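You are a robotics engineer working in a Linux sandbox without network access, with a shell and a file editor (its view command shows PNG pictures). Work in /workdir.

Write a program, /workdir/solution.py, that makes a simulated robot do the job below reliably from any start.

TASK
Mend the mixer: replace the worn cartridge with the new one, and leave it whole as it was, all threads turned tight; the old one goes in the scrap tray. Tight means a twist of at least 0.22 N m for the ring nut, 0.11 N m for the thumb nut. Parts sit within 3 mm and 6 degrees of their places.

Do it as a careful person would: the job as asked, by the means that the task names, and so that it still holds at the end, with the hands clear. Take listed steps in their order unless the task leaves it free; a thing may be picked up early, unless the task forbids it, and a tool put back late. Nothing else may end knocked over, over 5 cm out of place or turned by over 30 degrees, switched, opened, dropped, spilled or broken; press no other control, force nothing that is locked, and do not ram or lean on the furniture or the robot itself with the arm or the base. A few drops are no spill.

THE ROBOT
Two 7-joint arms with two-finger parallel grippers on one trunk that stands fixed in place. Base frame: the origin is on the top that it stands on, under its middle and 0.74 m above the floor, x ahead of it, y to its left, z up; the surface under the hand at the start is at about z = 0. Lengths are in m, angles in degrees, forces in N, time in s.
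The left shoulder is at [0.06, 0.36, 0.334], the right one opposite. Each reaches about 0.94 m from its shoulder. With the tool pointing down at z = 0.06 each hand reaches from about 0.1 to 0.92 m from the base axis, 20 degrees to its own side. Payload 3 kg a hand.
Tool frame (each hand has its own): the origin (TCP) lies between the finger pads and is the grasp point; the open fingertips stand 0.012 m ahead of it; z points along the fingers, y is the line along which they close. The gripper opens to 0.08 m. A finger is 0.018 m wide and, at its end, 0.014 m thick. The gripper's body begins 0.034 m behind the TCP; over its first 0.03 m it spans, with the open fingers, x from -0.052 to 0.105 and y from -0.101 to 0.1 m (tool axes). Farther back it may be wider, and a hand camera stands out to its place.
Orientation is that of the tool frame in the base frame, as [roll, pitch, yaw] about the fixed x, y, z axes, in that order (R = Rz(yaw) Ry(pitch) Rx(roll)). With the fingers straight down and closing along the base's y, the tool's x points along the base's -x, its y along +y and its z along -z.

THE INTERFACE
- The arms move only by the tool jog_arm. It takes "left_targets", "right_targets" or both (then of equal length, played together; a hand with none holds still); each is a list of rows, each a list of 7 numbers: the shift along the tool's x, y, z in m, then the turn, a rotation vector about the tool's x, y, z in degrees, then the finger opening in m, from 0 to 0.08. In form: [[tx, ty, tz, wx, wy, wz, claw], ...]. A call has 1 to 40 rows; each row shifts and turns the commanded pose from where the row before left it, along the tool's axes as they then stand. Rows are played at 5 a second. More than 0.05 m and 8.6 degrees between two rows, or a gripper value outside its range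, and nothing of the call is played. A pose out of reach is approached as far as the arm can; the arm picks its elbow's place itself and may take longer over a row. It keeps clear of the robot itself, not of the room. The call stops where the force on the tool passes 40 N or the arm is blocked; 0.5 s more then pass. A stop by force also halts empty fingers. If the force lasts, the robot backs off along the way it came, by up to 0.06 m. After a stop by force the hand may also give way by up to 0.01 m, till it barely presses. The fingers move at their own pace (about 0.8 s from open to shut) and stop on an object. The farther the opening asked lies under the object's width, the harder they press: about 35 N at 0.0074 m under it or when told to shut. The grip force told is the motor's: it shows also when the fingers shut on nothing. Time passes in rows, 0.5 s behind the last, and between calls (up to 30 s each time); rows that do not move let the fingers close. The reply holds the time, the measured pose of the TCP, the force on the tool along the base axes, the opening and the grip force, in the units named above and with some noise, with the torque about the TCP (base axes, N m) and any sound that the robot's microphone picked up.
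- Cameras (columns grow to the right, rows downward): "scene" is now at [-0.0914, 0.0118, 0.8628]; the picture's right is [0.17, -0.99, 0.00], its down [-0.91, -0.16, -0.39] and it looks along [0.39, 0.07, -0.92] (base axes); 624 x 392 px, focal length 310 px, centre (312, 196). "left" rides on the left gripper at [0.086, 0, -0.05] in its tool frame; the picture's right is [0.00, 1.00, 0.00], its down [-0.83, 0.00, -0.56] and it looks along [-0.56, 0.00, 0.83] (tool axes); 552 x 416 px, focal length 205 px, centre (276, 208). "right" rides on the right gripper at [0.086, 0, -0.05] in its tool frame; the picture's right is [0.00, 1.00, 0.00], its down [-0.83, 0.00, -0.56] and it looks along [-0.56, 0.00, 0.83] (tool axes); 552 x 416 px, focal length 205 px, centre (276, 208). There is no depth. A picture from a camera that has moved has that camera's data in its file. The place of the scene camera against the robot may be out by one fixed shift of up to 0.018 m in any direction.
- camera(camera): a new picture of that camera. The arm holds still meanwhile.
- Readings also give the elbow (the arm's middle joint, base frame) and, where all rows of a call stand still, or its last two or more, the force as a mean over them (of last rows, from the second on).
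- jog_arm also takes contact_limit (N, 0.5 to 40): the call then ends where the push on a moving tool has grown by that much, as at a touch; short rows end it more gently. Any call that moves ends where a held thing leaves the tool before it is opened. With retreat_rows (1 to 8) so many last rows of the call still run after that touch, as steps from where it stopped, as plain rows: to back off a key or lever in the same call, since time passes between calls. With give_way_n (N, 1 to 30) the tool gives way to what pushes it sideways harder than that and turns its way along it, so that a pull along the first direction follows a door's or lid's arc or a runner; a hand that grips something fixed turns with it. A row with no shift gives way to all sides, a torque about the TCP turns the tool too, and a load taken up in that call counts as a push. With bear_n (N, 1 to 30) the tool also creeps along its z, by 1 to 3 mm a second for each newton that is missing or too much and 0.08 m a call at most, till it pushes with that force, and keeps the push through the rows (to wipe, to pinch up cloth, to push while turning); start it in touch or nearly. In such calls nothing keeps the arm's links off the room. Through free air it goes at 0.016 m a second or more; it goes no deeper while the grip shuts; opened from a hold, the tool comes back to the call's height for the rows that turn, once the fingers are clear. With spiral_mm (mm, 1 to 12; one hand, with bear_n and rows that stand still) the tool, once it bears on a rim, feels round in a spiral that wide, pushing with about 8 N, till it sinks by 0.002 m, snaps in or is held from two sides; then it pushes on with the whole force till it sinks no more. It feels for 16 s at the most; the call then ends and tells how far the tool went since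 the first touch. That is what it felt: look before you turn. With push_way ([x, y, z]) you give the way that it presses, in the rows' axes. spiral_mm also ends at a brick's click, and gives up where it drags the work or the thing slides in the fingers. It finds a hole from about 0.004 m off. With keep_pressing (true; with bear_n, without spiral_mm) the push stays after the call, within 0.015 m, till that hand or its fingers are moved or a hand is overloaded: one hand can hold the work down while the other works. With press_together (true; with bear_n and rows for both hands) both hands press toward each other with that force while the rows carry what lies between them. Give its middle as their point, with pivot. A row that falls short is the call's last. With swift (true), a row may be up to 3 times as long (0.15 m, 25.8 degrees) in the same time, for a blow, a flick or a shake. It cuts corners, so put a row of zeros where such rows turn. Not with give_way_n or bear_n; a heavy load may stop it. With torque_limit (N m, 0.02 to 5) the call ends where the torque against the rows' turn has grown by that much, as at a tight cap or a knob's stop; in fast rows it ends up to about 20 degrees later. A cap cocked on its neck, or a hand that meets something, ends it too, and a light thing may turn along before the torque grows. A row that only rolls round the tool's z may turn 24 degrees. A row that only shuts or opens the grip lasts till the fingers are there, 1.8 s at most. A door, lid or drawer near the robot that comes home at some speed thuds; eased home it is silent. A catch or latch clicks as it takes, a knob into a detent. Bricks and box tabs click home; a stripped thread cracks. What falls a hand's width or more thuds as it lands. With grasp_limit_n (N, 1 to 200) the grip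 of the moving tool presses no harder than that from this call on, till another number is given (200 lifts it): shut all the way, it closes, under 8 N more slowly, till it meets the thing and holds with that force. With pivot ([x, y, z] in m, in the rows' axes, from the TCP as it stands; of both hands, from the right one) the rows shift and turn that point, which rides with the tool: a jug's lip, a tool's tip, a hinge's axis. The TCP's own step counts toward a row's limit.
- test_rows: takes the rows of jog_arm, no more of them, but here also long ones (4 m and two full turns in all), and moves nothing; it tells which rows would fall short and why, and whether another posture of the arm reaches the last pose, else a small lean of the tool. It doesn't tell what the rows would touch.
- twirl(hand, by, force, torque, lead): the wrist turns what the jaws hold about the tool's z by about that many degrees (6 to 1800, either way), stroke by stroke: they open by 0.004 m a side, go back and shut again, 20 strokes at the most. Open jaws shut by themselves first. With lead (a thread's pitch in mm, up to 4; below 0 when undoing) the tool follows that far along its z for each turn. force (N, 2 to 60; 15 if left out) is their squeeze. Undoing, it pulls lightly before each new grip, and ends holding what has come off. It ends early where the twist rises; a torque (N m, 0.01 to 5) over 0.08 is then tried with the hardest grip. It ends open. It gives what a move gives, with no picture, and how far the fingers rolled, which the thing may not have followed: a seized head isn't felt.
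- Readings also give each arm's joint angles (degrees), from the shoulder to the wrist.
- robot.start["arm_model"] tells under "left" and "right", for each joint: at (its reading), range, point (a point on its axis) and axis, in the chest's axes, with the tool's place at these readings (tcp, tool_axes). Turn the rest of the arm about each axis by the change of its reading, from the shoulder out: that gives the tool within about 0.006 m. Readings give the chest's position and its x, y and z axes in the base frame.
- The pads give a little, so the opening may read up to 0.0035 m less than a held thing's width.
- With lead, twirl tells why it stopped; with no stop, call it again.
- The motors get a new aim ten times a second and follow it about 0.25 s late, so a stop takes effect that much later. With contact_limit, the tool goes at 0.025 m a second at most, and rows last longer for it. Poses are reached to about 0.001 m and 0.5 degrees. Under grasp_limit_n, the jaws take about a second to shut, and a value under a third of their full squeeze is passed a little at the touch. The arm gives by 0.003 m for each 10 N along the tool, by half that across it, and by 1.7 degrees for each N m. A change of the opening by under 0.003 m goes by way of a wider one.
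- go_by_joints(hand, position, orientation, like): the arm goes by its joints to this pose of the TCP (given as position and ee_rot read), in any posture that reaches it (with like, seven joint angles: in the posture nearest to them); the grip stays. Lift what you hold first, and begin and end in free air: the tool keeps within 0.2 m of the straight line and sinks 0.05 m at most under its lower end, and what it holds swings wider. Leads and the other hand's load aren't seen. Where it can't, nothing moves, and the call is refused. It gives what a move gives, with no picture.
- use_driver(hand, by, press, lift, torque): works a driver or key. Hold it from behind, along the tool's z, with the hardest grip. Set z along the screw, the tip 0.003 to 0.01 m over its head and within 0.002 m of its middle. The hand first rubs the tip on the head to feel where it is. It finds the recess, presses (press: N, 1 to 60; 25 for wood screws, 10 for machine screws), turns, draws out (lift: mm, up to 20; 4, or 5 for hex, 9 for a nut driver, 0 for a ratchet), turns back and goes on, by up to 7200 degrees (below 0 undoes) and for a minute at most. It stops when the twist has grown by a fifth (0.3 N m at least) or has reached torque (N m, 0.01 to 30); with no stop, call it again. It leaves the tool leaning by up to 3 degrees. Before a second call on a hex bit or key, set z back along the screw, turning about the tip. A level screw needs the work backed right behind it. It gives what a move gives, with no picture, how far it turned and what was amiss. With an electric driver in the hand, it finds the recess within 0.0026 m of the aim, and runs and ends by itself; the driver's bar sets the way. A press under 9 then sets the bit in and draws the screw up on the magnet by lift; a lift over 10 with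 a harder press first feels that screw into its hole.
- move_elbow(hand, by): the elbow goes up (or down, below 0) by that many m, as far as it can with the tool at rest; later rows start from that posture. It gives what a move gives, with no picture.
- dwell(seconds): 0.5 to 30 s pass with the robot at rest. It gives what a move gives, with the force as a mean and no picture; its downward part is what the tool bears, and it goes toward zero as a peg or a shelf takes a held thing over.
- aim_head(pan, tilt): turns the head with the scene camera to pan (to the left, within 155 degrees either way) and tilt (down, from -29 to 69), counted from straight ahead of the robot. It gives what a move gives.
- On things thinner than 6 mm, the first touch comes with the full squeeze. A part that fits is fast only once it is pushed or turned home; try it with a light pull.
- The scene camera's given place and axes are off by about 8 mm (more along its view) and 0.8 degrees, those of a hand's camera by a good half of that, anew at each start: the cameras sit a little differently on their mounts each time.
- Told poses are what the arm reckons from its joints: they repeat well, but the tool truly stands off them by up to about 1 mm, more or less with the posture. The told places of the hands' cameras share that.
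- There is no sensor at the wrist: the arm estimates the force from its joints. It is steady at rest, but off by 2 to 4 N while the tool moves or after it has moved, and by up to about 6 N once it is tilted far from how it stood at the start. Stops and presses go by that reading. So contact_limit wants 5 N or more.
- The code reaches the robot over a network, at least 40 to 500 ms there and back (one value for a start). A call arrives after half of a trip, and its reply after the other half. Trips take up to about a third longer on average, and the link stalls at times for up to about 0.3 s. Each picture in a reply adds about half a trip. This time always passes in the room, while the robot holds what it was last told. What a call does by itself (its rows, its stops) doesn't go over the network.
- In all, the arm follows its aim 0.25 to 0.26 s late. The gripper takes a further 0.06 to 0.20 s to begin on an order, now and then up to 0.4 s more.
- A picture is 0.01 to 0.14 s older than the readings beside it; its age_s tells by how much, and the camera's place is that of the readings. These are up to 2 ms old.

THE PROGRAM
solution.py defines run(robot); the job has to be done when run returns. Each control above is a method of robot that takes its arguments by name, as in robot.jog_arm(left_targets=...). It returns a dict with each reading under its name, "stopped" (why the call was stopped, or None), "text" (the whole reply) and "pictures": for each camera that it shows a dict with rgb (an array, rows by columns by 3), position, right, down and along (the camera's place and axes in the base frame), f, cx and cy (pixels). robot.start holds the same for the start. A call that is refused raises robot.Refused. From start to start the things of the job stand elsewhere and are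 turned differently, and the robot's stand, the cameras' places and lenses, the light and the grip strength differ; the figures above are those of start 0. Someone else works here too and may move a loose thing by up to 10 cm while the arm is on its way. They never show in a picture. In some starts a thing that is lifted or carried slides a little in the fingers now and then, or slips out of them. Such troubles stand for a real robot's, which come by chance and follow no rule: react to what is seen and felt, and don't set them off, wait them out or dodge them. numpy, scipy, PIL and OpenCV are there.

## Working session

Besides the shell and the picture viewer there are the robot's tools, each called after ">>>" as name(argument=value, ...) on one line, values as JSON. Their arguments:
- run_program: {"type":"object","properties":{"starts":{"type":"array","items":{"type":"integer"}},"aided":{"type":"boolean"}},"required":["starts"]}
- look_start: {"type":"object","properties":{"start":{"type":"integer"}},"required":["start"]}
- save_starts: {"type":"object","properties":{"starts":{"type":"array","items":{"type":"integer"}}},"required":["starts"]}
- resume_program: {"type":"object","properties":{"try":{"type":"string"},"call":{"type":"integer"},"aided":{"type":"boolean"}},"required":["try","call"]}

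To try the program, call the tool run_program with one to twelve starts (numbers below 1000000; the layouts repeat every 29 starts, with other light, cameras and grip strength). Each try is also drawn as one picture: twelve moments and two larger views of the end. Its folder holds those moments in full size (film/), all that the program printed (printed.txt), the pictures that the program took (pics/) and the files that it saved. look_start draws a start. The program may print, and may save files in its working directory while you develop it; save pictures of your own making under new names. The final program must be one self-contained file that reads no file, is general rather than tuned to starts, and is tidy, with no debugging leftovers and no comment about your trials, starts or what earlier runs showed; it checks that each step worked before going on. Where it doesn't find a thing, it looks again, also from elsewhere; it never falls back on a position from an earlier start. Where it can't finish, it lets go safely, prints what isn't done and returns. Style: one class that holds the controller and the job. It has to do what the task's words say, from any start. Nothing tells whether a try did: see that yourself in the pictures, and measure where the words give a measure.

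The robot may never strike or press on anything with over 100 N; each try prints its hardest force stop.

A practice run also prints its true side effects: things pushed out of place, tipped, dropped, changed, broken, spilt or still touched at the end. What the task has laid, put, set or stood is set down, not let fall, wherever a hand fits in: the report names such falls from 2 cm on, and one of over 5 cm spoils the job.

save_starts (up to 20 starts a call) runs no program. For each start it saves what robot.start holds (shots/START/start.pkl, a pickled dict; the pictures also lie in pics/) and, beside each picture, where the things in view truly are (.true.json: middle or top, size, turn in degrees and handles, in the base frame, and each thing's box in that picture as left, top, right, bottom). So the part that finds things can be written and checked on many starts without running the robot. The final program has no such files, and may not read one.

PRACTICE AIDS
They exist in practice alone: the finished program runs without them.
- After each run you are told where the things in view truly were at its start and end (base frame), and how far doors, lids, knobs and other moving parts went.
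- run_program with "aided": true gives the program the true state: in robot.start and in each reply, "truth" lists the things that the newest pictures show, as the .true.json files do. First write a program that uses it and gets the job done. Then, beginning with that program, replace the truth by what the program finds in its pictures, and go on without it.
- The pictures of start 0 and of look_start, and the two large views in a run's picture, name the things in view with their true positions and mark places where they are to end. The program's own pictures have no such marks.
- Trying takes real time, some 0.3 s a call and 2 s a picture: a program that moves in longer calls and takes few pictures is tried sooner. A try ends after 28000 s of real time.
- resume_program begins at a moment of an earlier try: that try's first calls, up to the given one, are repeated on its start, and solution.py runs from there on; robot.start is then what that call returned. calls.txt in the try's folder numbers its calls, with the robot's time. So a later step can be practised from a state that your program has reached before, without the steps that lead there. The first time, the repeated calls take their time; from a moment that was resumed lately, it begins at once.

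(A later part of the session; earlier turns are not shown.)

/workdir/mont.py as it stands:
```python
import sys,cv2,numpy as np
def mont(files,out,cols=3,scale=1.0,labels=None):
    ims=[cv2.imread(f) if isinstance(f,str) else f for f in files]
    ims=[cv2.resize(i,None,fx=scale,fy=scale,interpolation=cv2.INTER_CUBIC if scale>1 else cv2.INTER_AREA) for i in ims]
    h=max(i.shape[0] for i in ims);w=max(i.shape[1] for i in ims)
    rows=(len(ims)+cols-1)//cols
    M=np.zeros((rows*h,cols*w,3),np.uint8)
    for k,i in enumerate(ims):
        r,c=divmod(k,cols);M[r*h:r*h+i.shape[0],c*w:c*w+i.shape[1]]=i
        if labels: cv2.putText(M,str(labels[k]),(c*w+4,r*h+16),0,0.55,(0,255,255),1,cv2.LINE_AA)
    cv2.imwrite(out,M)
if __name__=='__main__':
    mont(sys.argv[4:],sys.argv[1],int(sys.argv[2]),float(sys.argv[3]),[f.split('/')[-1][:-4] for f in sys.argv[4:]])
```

View /workdir/pics/m1.png

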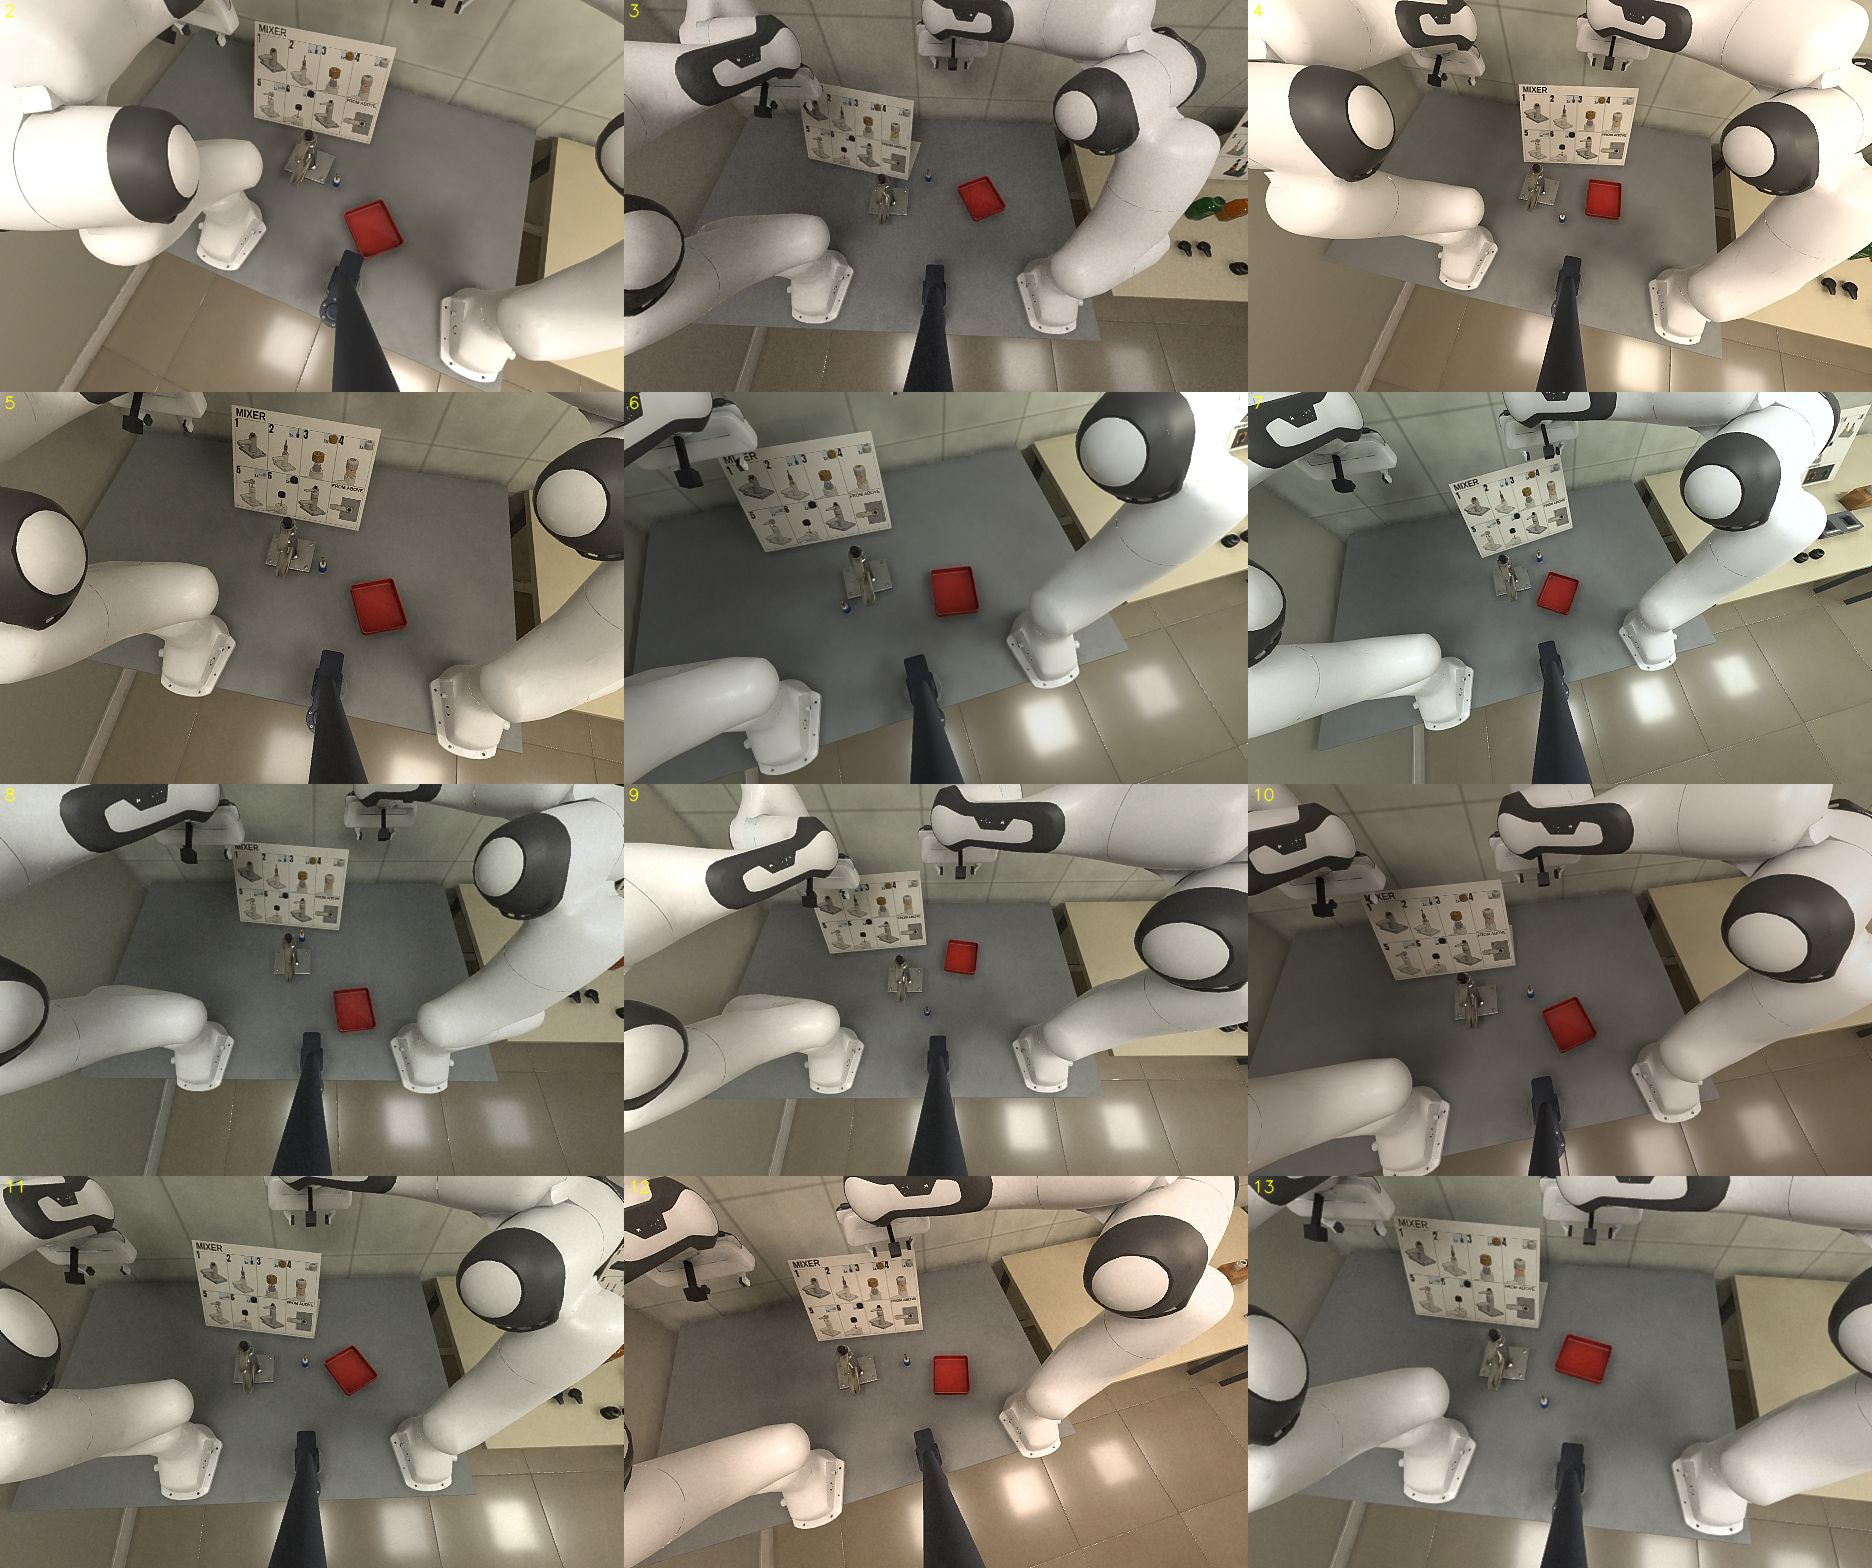

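View /workdir/pics/m2.png

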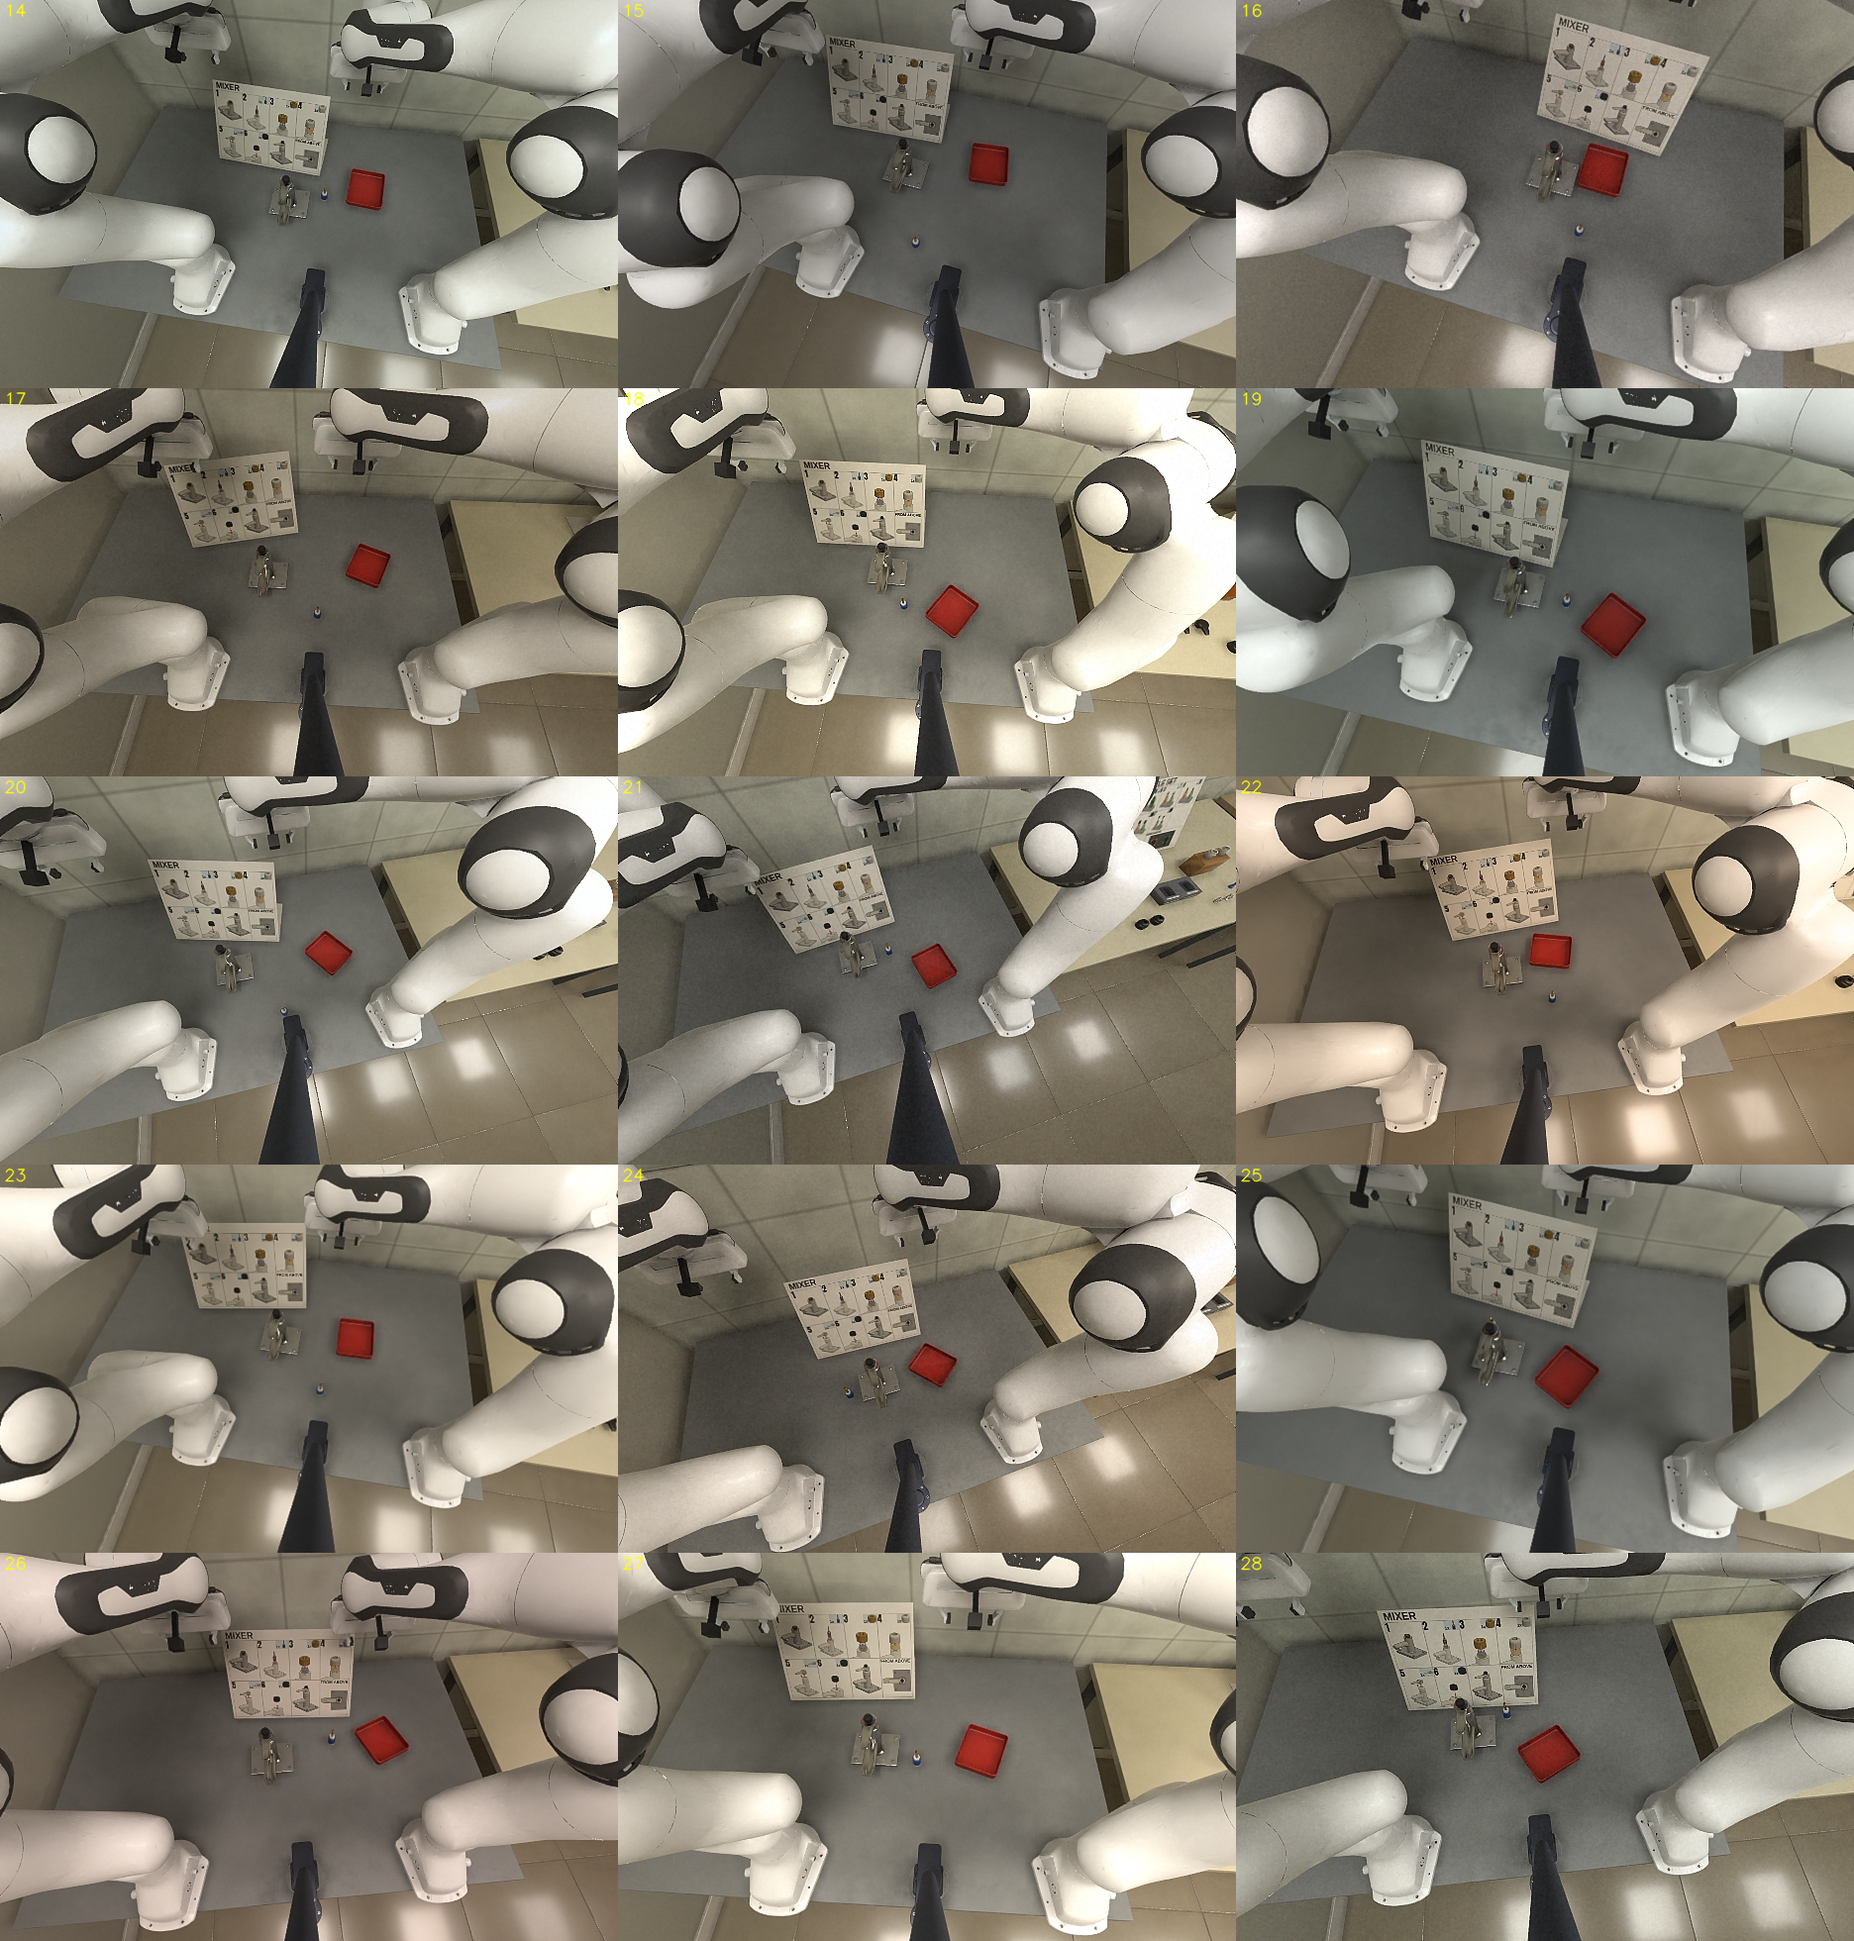

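```bash
mkdir -p /workdir/dev; cd /workdir; cat > dev/base.py <<'E'
import numpy as np, cv2, pickle
from scipy.spatial.transform import Rotation as Rot
np.set_printoptions(precision=4, suppress=True, linewidth=160)

def down(yaw=0.0):
    return Rot.from_euler('xyz', [180, 0, 180 + yaw], degrees=True).as_matrix()

class B:
    def __init__(s, robot):
        s.r = robot; s.last = robot.start; s.n = 0; s.claw = {h: min(0.08, robot.start[h+'_finger_gap']) for h in ('left','right')}
        s.shots = {}
    def pose(s, h):
        return np.array(s.last[h+'_position']), Rot.from_euler('xyz', s.last[h+'_ee_rot'], degrees=True).as_matrix()
    def log(s, h, tag=''):
        l = s.last
        print(f"[{tag}] t={l['time_s']} p={l[h+'_position']} rot={l[h+'_ee_rot']} F={l[h+'_force']} T={l[h+'_ft_torque']} gap={l[h+'_finger_gap']} gf={l[h+'_gripper_force']} stop={l['stopped']} j={l[h+'_joint angles']}")
    def jog(s, h, rows, **kw):
        s.last = s.r.jog_arm(**{h+'_targets': [[float(x) for x in r] for r in rows]}, **kw)
        s.claw[h] = rows[-1][6]
        return s.last
    def rows(s, h, p, R, step=0.03, ang=8.0, claw=None, frm=None):
        p0, R0 = frm or s.pose(h)
        claw = s.claw[h] if claw is None else claw
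        rv = Rot.from_matrix(R0.T @ R).as_rotvec()
        n = max(1, int(np.ceil(max(np.linalg.norm(p - p0) / step, np.degrees(np.linalg.norm(rv)) / ang))))
        out = []
        for i in range(n):
            Ri = R0 @ Rot.from_rotvec(rv * i / n).as_matrix()
            out.append([*(Ri.T @ (p - p0) / n), *np.degrees(rv / n), claw])
        return out
    def move(s, h, p, R=None, step=0.03, ang=8.0, claw=None, **kw):
        R = s.pose(h)[1] if R is None else R
        rows = s.rows(h, np.array(p, float), R, step, ang, claw)
        for i in range(0, len(rows), 40):
            s.jog(h, rows[i:i+40], **kw)
            if s.last['stopped']: break
        return s.last
    def grip(s, h, claw, **kw):
        return s.jog(h, [[0,0,0,0,0,0,claw]], **kw)
    def shot(s, cam, name):
        r = s.r.camera(camera=cam)
        p = r['pictures'][cam]
        s.shots[name] = dict(p, truth=r.get('truth'), read={k: v for k, v in r.items() if k not in ('pictures','text','truth')})
        cv2.imwrite(f'{name}.png', p['rgb'][:, :, ::-1])
        pickle.dump(s.shots[name], open(f'{name}.pkl', 'wb'))
        return p
    def look(s, h, target, az, el, dist):
        """camera looks at target; az: heading of the view, el: depression"""
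        a, e = np.radians([az, el])
        R = Rot.from_euler('z', az, degrees=True).as_matrix() @ Rot.from_euler('y', -(55.86 - el), degrees=True).as_matrix() @ down()
        along = np.array([np.cos(a)*np.cos(e), np.sin(a)*np.cos(e), -np.sin(e)])
        c = np.array(target) - dist * along
        return c - R @ [0.086, 0, -0.05], R
    def truth(s, name, src=None):
        t = (src or s.r.start)['truth']
        t = t['things'] if isinstance(t, dict) and 'things' in t else t
        for x in t:
            if x['name'] == name: return x
E
cat dev/base.py > solution.py; cat >> solution.py <<'E'
def run(robot):
    b = B(robot)
    print(robot.start['truth'])
    print([k for k in dir(robot) if not k.startswith('_')])
    b.move('right', [0.35,-0.35,0.40], down()); b.log('right'); print(b.last['text'], b.last['pictures'].keys())
    h='left'
    b.move(h, [0.35,0.2,0.42], down()); b.log(h)
    # leaflet
    for i,y in enumerate([0.15,0.02,-0.1]):
        p,R = b.look(h,[0.55,y,0.17],0,45,0.19)
        p[2]=max(p[2],0.31)
        print(p)
        b.move(h,p,R); b.log(h); b.shot(h,f'leaf{i}')
    b.move(h, [0.3,0.13,0.33], down()); b.log(h); b.shot(h,'m0')
    b.move(h, [0.322,0.13,0.21], down()); b.log(h); b.shot(h,'m1')
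    b.move(h, [0.322,0.13,0.21], down(-90)); b.log(h); b.shot(h,'m2')
    b.move(h, [0.322,0.13,0.3], down(0)); b.log(h)
    b.move(h, [0.257,0.005,0.3], down(0)); b.log(h)
    b.move(h, [0.257,0.005,0.12], down(0)); b.log(h); b.shot(h,'c0')
    b.move(h, [0.257,-0.02,0.07], down(0)); b.log(h); b.shot(h,'c1')
    b.move(h, [0.257,0.005,0.3], down(0)); b.log(h)
E
sed -i "s/b.move(h, \[0.257,-0.02,0.07\], down(0)); b.log(h); b.shot(h,'c1')/b.move(h, [0.257,0.005,0.07], down(0)); b.log(h); b.shot(h,'c1')/" solution.py
```

```text
(no output)
```

>>> run_program(starts=[0], aided=true)

```text
start 0: the program ran to its end; ended at 31 s after 21 calls; force stops 0; side effects: none; picture: runs/004_start0/film.png
truly, at the start (base frame, m): new cartridge middle [0.257, 0.005, 0.04], turned 62.0 degrees; dome cover middle [0.322, 0.13, 0.123], turned -90.0 degrees; mixer handle middle [0.289, 0.13, 0.156], turned -90.0 degrees; thumb nut middle [0.322, 0.13, 0.174], turned -90.0 degrees; scrap top [0.264, -0.135, 0.004], turned -78.0 degrees; leaflet middle [0.569, 0.02, 0.133], turned -82.0 degrees; scrap tray middle [0.264, -0.135, 0.014], turned -78.0 degrees
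truly, at the end (base frame, m): new cartridge middle [0.257, 0.005, 0.04], turned 62.0 degrees; scrap top [0.264, -0.135, 0.004], turned -78.0 degrees; scrap tray middle [0.264, -0.135, 0.014], turned -78.0 degrees; leaflet middle [0.569, 0.02, 0.133], turned -82.0 degrees
: [46.2, -60.5, -31.0, 149.5, -26.6, 87.4, 31.1]
right_elbow: [-0.076, -0.5629, 0.5509]
right joints allow a turn about the tool's z of: [180.0, -270.0]
chest position: [0.0001, 0.0001, 0.334]
chest axes: [[1.0, 0.0, 0.0], [0.0, 1.0, 0.0], [0.0, 0.0, 1.0]]
head pan, tilt: [9.8, 66.9] dict_keys([])
[] t=5.6 p=[0.3498, 0.2005, 0.4198] rot=[179.9, 0.1, -179.9] F=[0.7, 1.0, -0.1] T=[-0.15, 0.16, 0.02] gap=0.0801 gf=0.0 stop=None j=[11.9, -43.3, 13.0, 143.5, 8.9, 79.0, 19.8]
[0.5095 0.15   0.31  ]
[] t=7.7 p=[0.5092, 0.1493, 0.3093] rot=[-179.8, 10.5, -179.8] F=[0.4, 0.6, 0.6] T=[-0.01, 0.1, -0.02] gap=0.0801 gf=0.0 stop=None j=[5.7, -12.4, 20.1, 138.0, -0.2, 44.1, 26.0]
[0.5095 0.02   0.31  ]
[] t=9.5 p=[0.5089, 0.0193, 0.3102] rot=[-180.0, 11.1, 179.7] F=[0.3, 0.9, 0.5] T=[-0.02, 0.12, 0.04] gap=0.0801 gf=0.0 stop=None j=[9.9, -0.1, 28.8, 124.5, -9.3, 47.3, 44.3]
[ 0.5095 -0.1     0.31  ]
[] t=11.2 p=[0.5106, -0.0999, 0.3104] rot=[179.8, 11.0, 179.9] F=[0.4, 0.7, 2.0] T=[-0.08, 0.13, -0.12] gap=0.0801 gf=0.0 stop=None j=[18.8, 16.0, 31.2, 105.2, -20.3, 55.3, 59.2]
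[] t=14.3 p=[0.2989, 0.1302, 0.3298] rot=[-179.5, 0.0, -179.9] F=[1.8, -0.2, -0.6] T=[0.13, 0.05, -0.01] gap=0.0801 gf=0.1 stop=None j=[22.2, -42.3, 19.8, 155.3, 14.9, 65.7, 31.1]
[] t=16.2 p=[0.3215, 0.131, 0.2096] rot=[179.6, 0.0, -179.9] F=[-0.8, -2.1, 2.6] T=[0.24, -0.05, -0.05] gap=0.0801 gf=0.1 stop=None j=[19.6, -25.4, 24.3, 162.9, 14.9, 41.8, 30.6]
[] t=19.5 p=[0.3224, 0.1288, 0.2089] rot=[-179.8, 0.0, 89.8] F=[2.1, 1.6, 0.9] T=[-0.14, 0.24, -0.04] gap=0.0801 gf=0.1 stop=None j=[35.2, -23.2, 6.9, 163.0, 4.3, 40.3, -51.9]
[] t=22.8 p=[0.3219, 0.131, 0.3007] rot=[-180.0, 0.2, -179.8] F=[0.1, -0.2, -0.9] T=[0.04, 0.0, -0.16] gap=0.0801 gf=0.1 stop=None j=[18.7, -36.7, 22.0, 155.9, 15.0, 59.5, 29.2]
[] t=24.4 p=[0.2563, 0.0041, 0.3004] rot=[-179.9, -0.1, -179.9] F=[1.0, 2.1, -0.1] T=[-0.2, 0.17, 0.05] gap=0.0801 gf=0.0 stop=None j=[23.5, -27.7, 36.1, 146.4, 19.0, 58.0, 46.1]
[] t=26.5 p=[0.2567, 0.005, 0.1201] rot=[-179.8, -0.2, -179.9] F=[0.1, 1.2, 2.8] T=[-0.14, 0.09, 0.05] gap=0.0801 gf=0.1 stop=None j=[14.4, 2.2, 45.8, 155.3, -3.5, 23.1, 63.4]
[] t=27.8 p=[0.2579, 0.0061, 0.0697] rot=[179.8, 0.1, 179.8] F=[-0.9, -0.8, 1.9] T=[0.15, -0.13, 0.0] gap=0.0801 gf=0.0 stop=None j=[21.6, 14.2, 33.3, 153.1, -28.3, 17.0, 81.2]
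[] t=30.4 p=[0.2563, 0.0045, 0.3002] rot=[179.9, 0.1, 179.8] F=[0.8, 0.4, 1.5] T=[-0.02, 0.12, -0.07] gap=0.0801 gf=0.1 stop=None j=[19.9, -29.0, 39.5, 146.4, 21.0, 58.6, 44.2]
```

```bash
cd /workdir; ls runs/004_start0 runs/004_start0/*/; head -c 3000 runs/004_start0/printed.txt; cat runs/004_start0/calls.txt | cut -c1-200 | head -8; cd runs/004_start0; python3 -c "
import sys; sys.path.insert(0,'/workdir')
from mont import *
mont([cv2.imread(f'leaf{i}.png')[::-1,::-1].copy() for i in range(3)],'/workdir/pics/m1.png',2,1.7)
mont([cv2.imread(f'{i}.png')[::-1,::-1].copy() for i in ['m0','m1','m2','c0','c1']],'/workdir/pics/m2.png',2,1.5)
"
```

```text
runs/004_start0:
c0.pkl
c0.png
c1.pkl
c1.png
calls.txt
film
film.png
leaf0.pkl
leaf0.png
leaf1.pkl
leaf1.png
leaf2.pkl
leaf2.png
m0.pkl
m0.png
m1.pkl
m1.png
m2.pkl
m2.png
pics
printed.txt
solution.py

runs/004_start0/film/:
00_0s.png
01_6s.png
02_6s.png
03_11s.png
04_11s.png
05_16s.png
06_16s.png
07_23s.png
08_23s.png
09_28s.png
10_28s.png
11_31s.png

runs/004_start0/pics/:
000_left.json
000_left.png
000_right.json
000_right.png
000_scene.json
000_scene.png
005_left.json
005_left.png
007_left.json
007_left.png
010_left.json
010_left.png
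012_left.json
012_left.png
014_left.json
014_left.png
017_left.json
017_left.png
022_left.json
022_left.png
025_left.json
025_left.png
[{'name': 'new cartridge', 'centre': [0.257, 0.005, 0.04], 'size': [0.025, 0.025, 0.079], 'yaw': 62.0, 'tilt': 0, 'foot_top_z': [0.0, 0.079]}, {'name': 'dome cover', 'centre': [0.322, 0.13, 0.123], 'size': [0.048, 0.048, 0.036], 'yaw': -90.0, 'tilt': 0, 'foot_top_z': [0.105, 0.141]}, {'name': 'mixer handle', 'centre': [0.289, 0.13, 0.156], 'size': [0.043, 0.109, 0.026], 'yaw': -90.0, 'tilt': 0, 'foot_top_z': [0.143, 0.169]}, {'name': 'thumb nut', 'centre': [0.322, 0.13, 0.174], 'size': [0.025, 0.025, 0.017], 'yaw': -90.0, 'tilt': 0, 'foot_top_z': [0.165, 0.182]}, {'name': 'scrap', 'top': [0.264, -0.135, 0.004], 'size': [0.124, 0.144], 'yaw': -78.0}, {'name': 'leaflet', 'centre': [0.569, 0.02, 0.133], 'size': [0.42, 0.193, 0.265], 'yaw': -82.0, 'tilt': 0, 'foot_top_z': [0.0, 0.265]}, {'name': 'scrap tray', 'centre': [0.264, -0.135, 0.014], 'size': [0.13, 0.15, 0.028], 'yaw': -78.0, 'tilt': 0, 'foot_top_z': [0.0, 0.028]}]
['Refused', 'start']
[] t=3.6 p=[0.3501, -0.3494, 0.4001] rot=[-180.0, 0.0, 180.0] F=[0.5, 0.8, 0.2] T=[-0.02, 0.0, 0.11] gap=0.0801 gf=0.0 stop=None j=[46.2, -60.5, -31.0, 149.5, -26.6, 87.4, 31.1]
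time_s: 3.6
left_position: [0.4871, 0.3542, 0.4352]
left_ee_rot: [180.0, 0.0, 180.0]
left_force: [0.2, 0.2, 0.7]
left_ft_torque: [0.06, 0.05, -0.04]
left_finger_gap: 0.0801
left_gripper_force: 0.0
left_joint angles: [3.0, -24.0, -1.9, 128.2, -0.8, 75.8, 1.5]
left_elbow: [0.0071, 0.3661, 0.6559]
right_position: [0.3501, -0.3494, 0.4001]
right_ee_rot: [-180.0, 0.0, 180.0]
right_force: [0.5, 0.8, 0.2]
right_ft_torque: [-0.02, 0.0, 0.11]
right_finger_gap: 0.0801
right_gripper_force: 0.0
right_joint angles: [46.2, -60.5, -31.0, 149.5, -26.6, 87.4, 31.1]
right_elbow: [-0.076, -0.5629, 0.5509]
right joints allow a turn about the tool's z of: [180.0, -270.0]
chest position: [0.0001, 0.0001, 0.334]
chest axes: [[1.0, 0.0, 0.0], [0.0, 1.0, 0.0], [0.0, 0.0, 1.0]]
head pan, tilt: [9.8, 66.9] dict_keys([])
[] t=5.6 p=[0.3498, 0.2005, 0.4198] rot=[179.9, 0.1, -179.9] F=[0.7, 1.0, -0.1] T=[-0.15, 0.16, 0.02] gap=0.0801 gf=0.0 stop=None j=[11.9, -43.3, 13.0, 143.5, 8.9, 79.0, 19.8]
[0.5095 0.15   0.31  ]
[] t=7.7 p=[0.5092, 0.1493, 0.3093] rot=[-179.8, 10.5, -179.8] F=[0.4, 0.6, 0.6] T=[-0.01, 0.1, -0.02] gap=0.0801 gf=0.0 stop=None j=[5.7, -12.4, 20.1, 138.0, -0.2, 44.1, 26.0]
[0.5095 0.02   0.31  ]
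[] t=9.5 p=[0.5089, 0.0193, 0.3102] rot=[-180.0, 11.1, 179.7] F=[0.3, 0.9, 0.5] T=[-0.02, 0.12, 0.04] gap=0.0801 gf=0.0 stop=None j=[9.9, -0.1, 28.8, 124.5, -9.3, 47.3, 44.3]
[ 0.5095 -0.1     0.31  ]
[] t=11.2 p=[0.5106, -0.0999, 0.3104] rot=[179.8, 11.0, 179.9] F=[0.4, 0.7, 2.0] T=[-0.08, 0.13, -0.12] gap=0.0801 gf=0.0 stop=None j=[18.8, 16.0, 31.2, 105.2, -20.3, 55.3, 59.2]
[] t=14.3 p=[0.2989, 0.1302, 0.3298] rot=[-179.5, 0.0, -179.9] F=[1.8, -0.2, -0.6] T=[0.13, 0.05, -0.01] gap=0.0801 gf=0.1 stop=None j=[22.2, -42.3, 19.8, 155.3, 14.9, 65.7, 31.1]
[] t=16.2 p=[0.3215, 0.131, 0.2096] rot=[179.6, 0.0, -179.9] F=[-0.8, -2.1, 2.6] T=[0.24, -0.05, -0.05]1 3.6 s jog_arm
2 5.6 s jog_arm
3 7.7 s jog_arm
4 7.8 s camera
5 9.5 s jog_arm
6 9.7 s camera
7 11.2 s jog_arm
8 11.3 s camera
```

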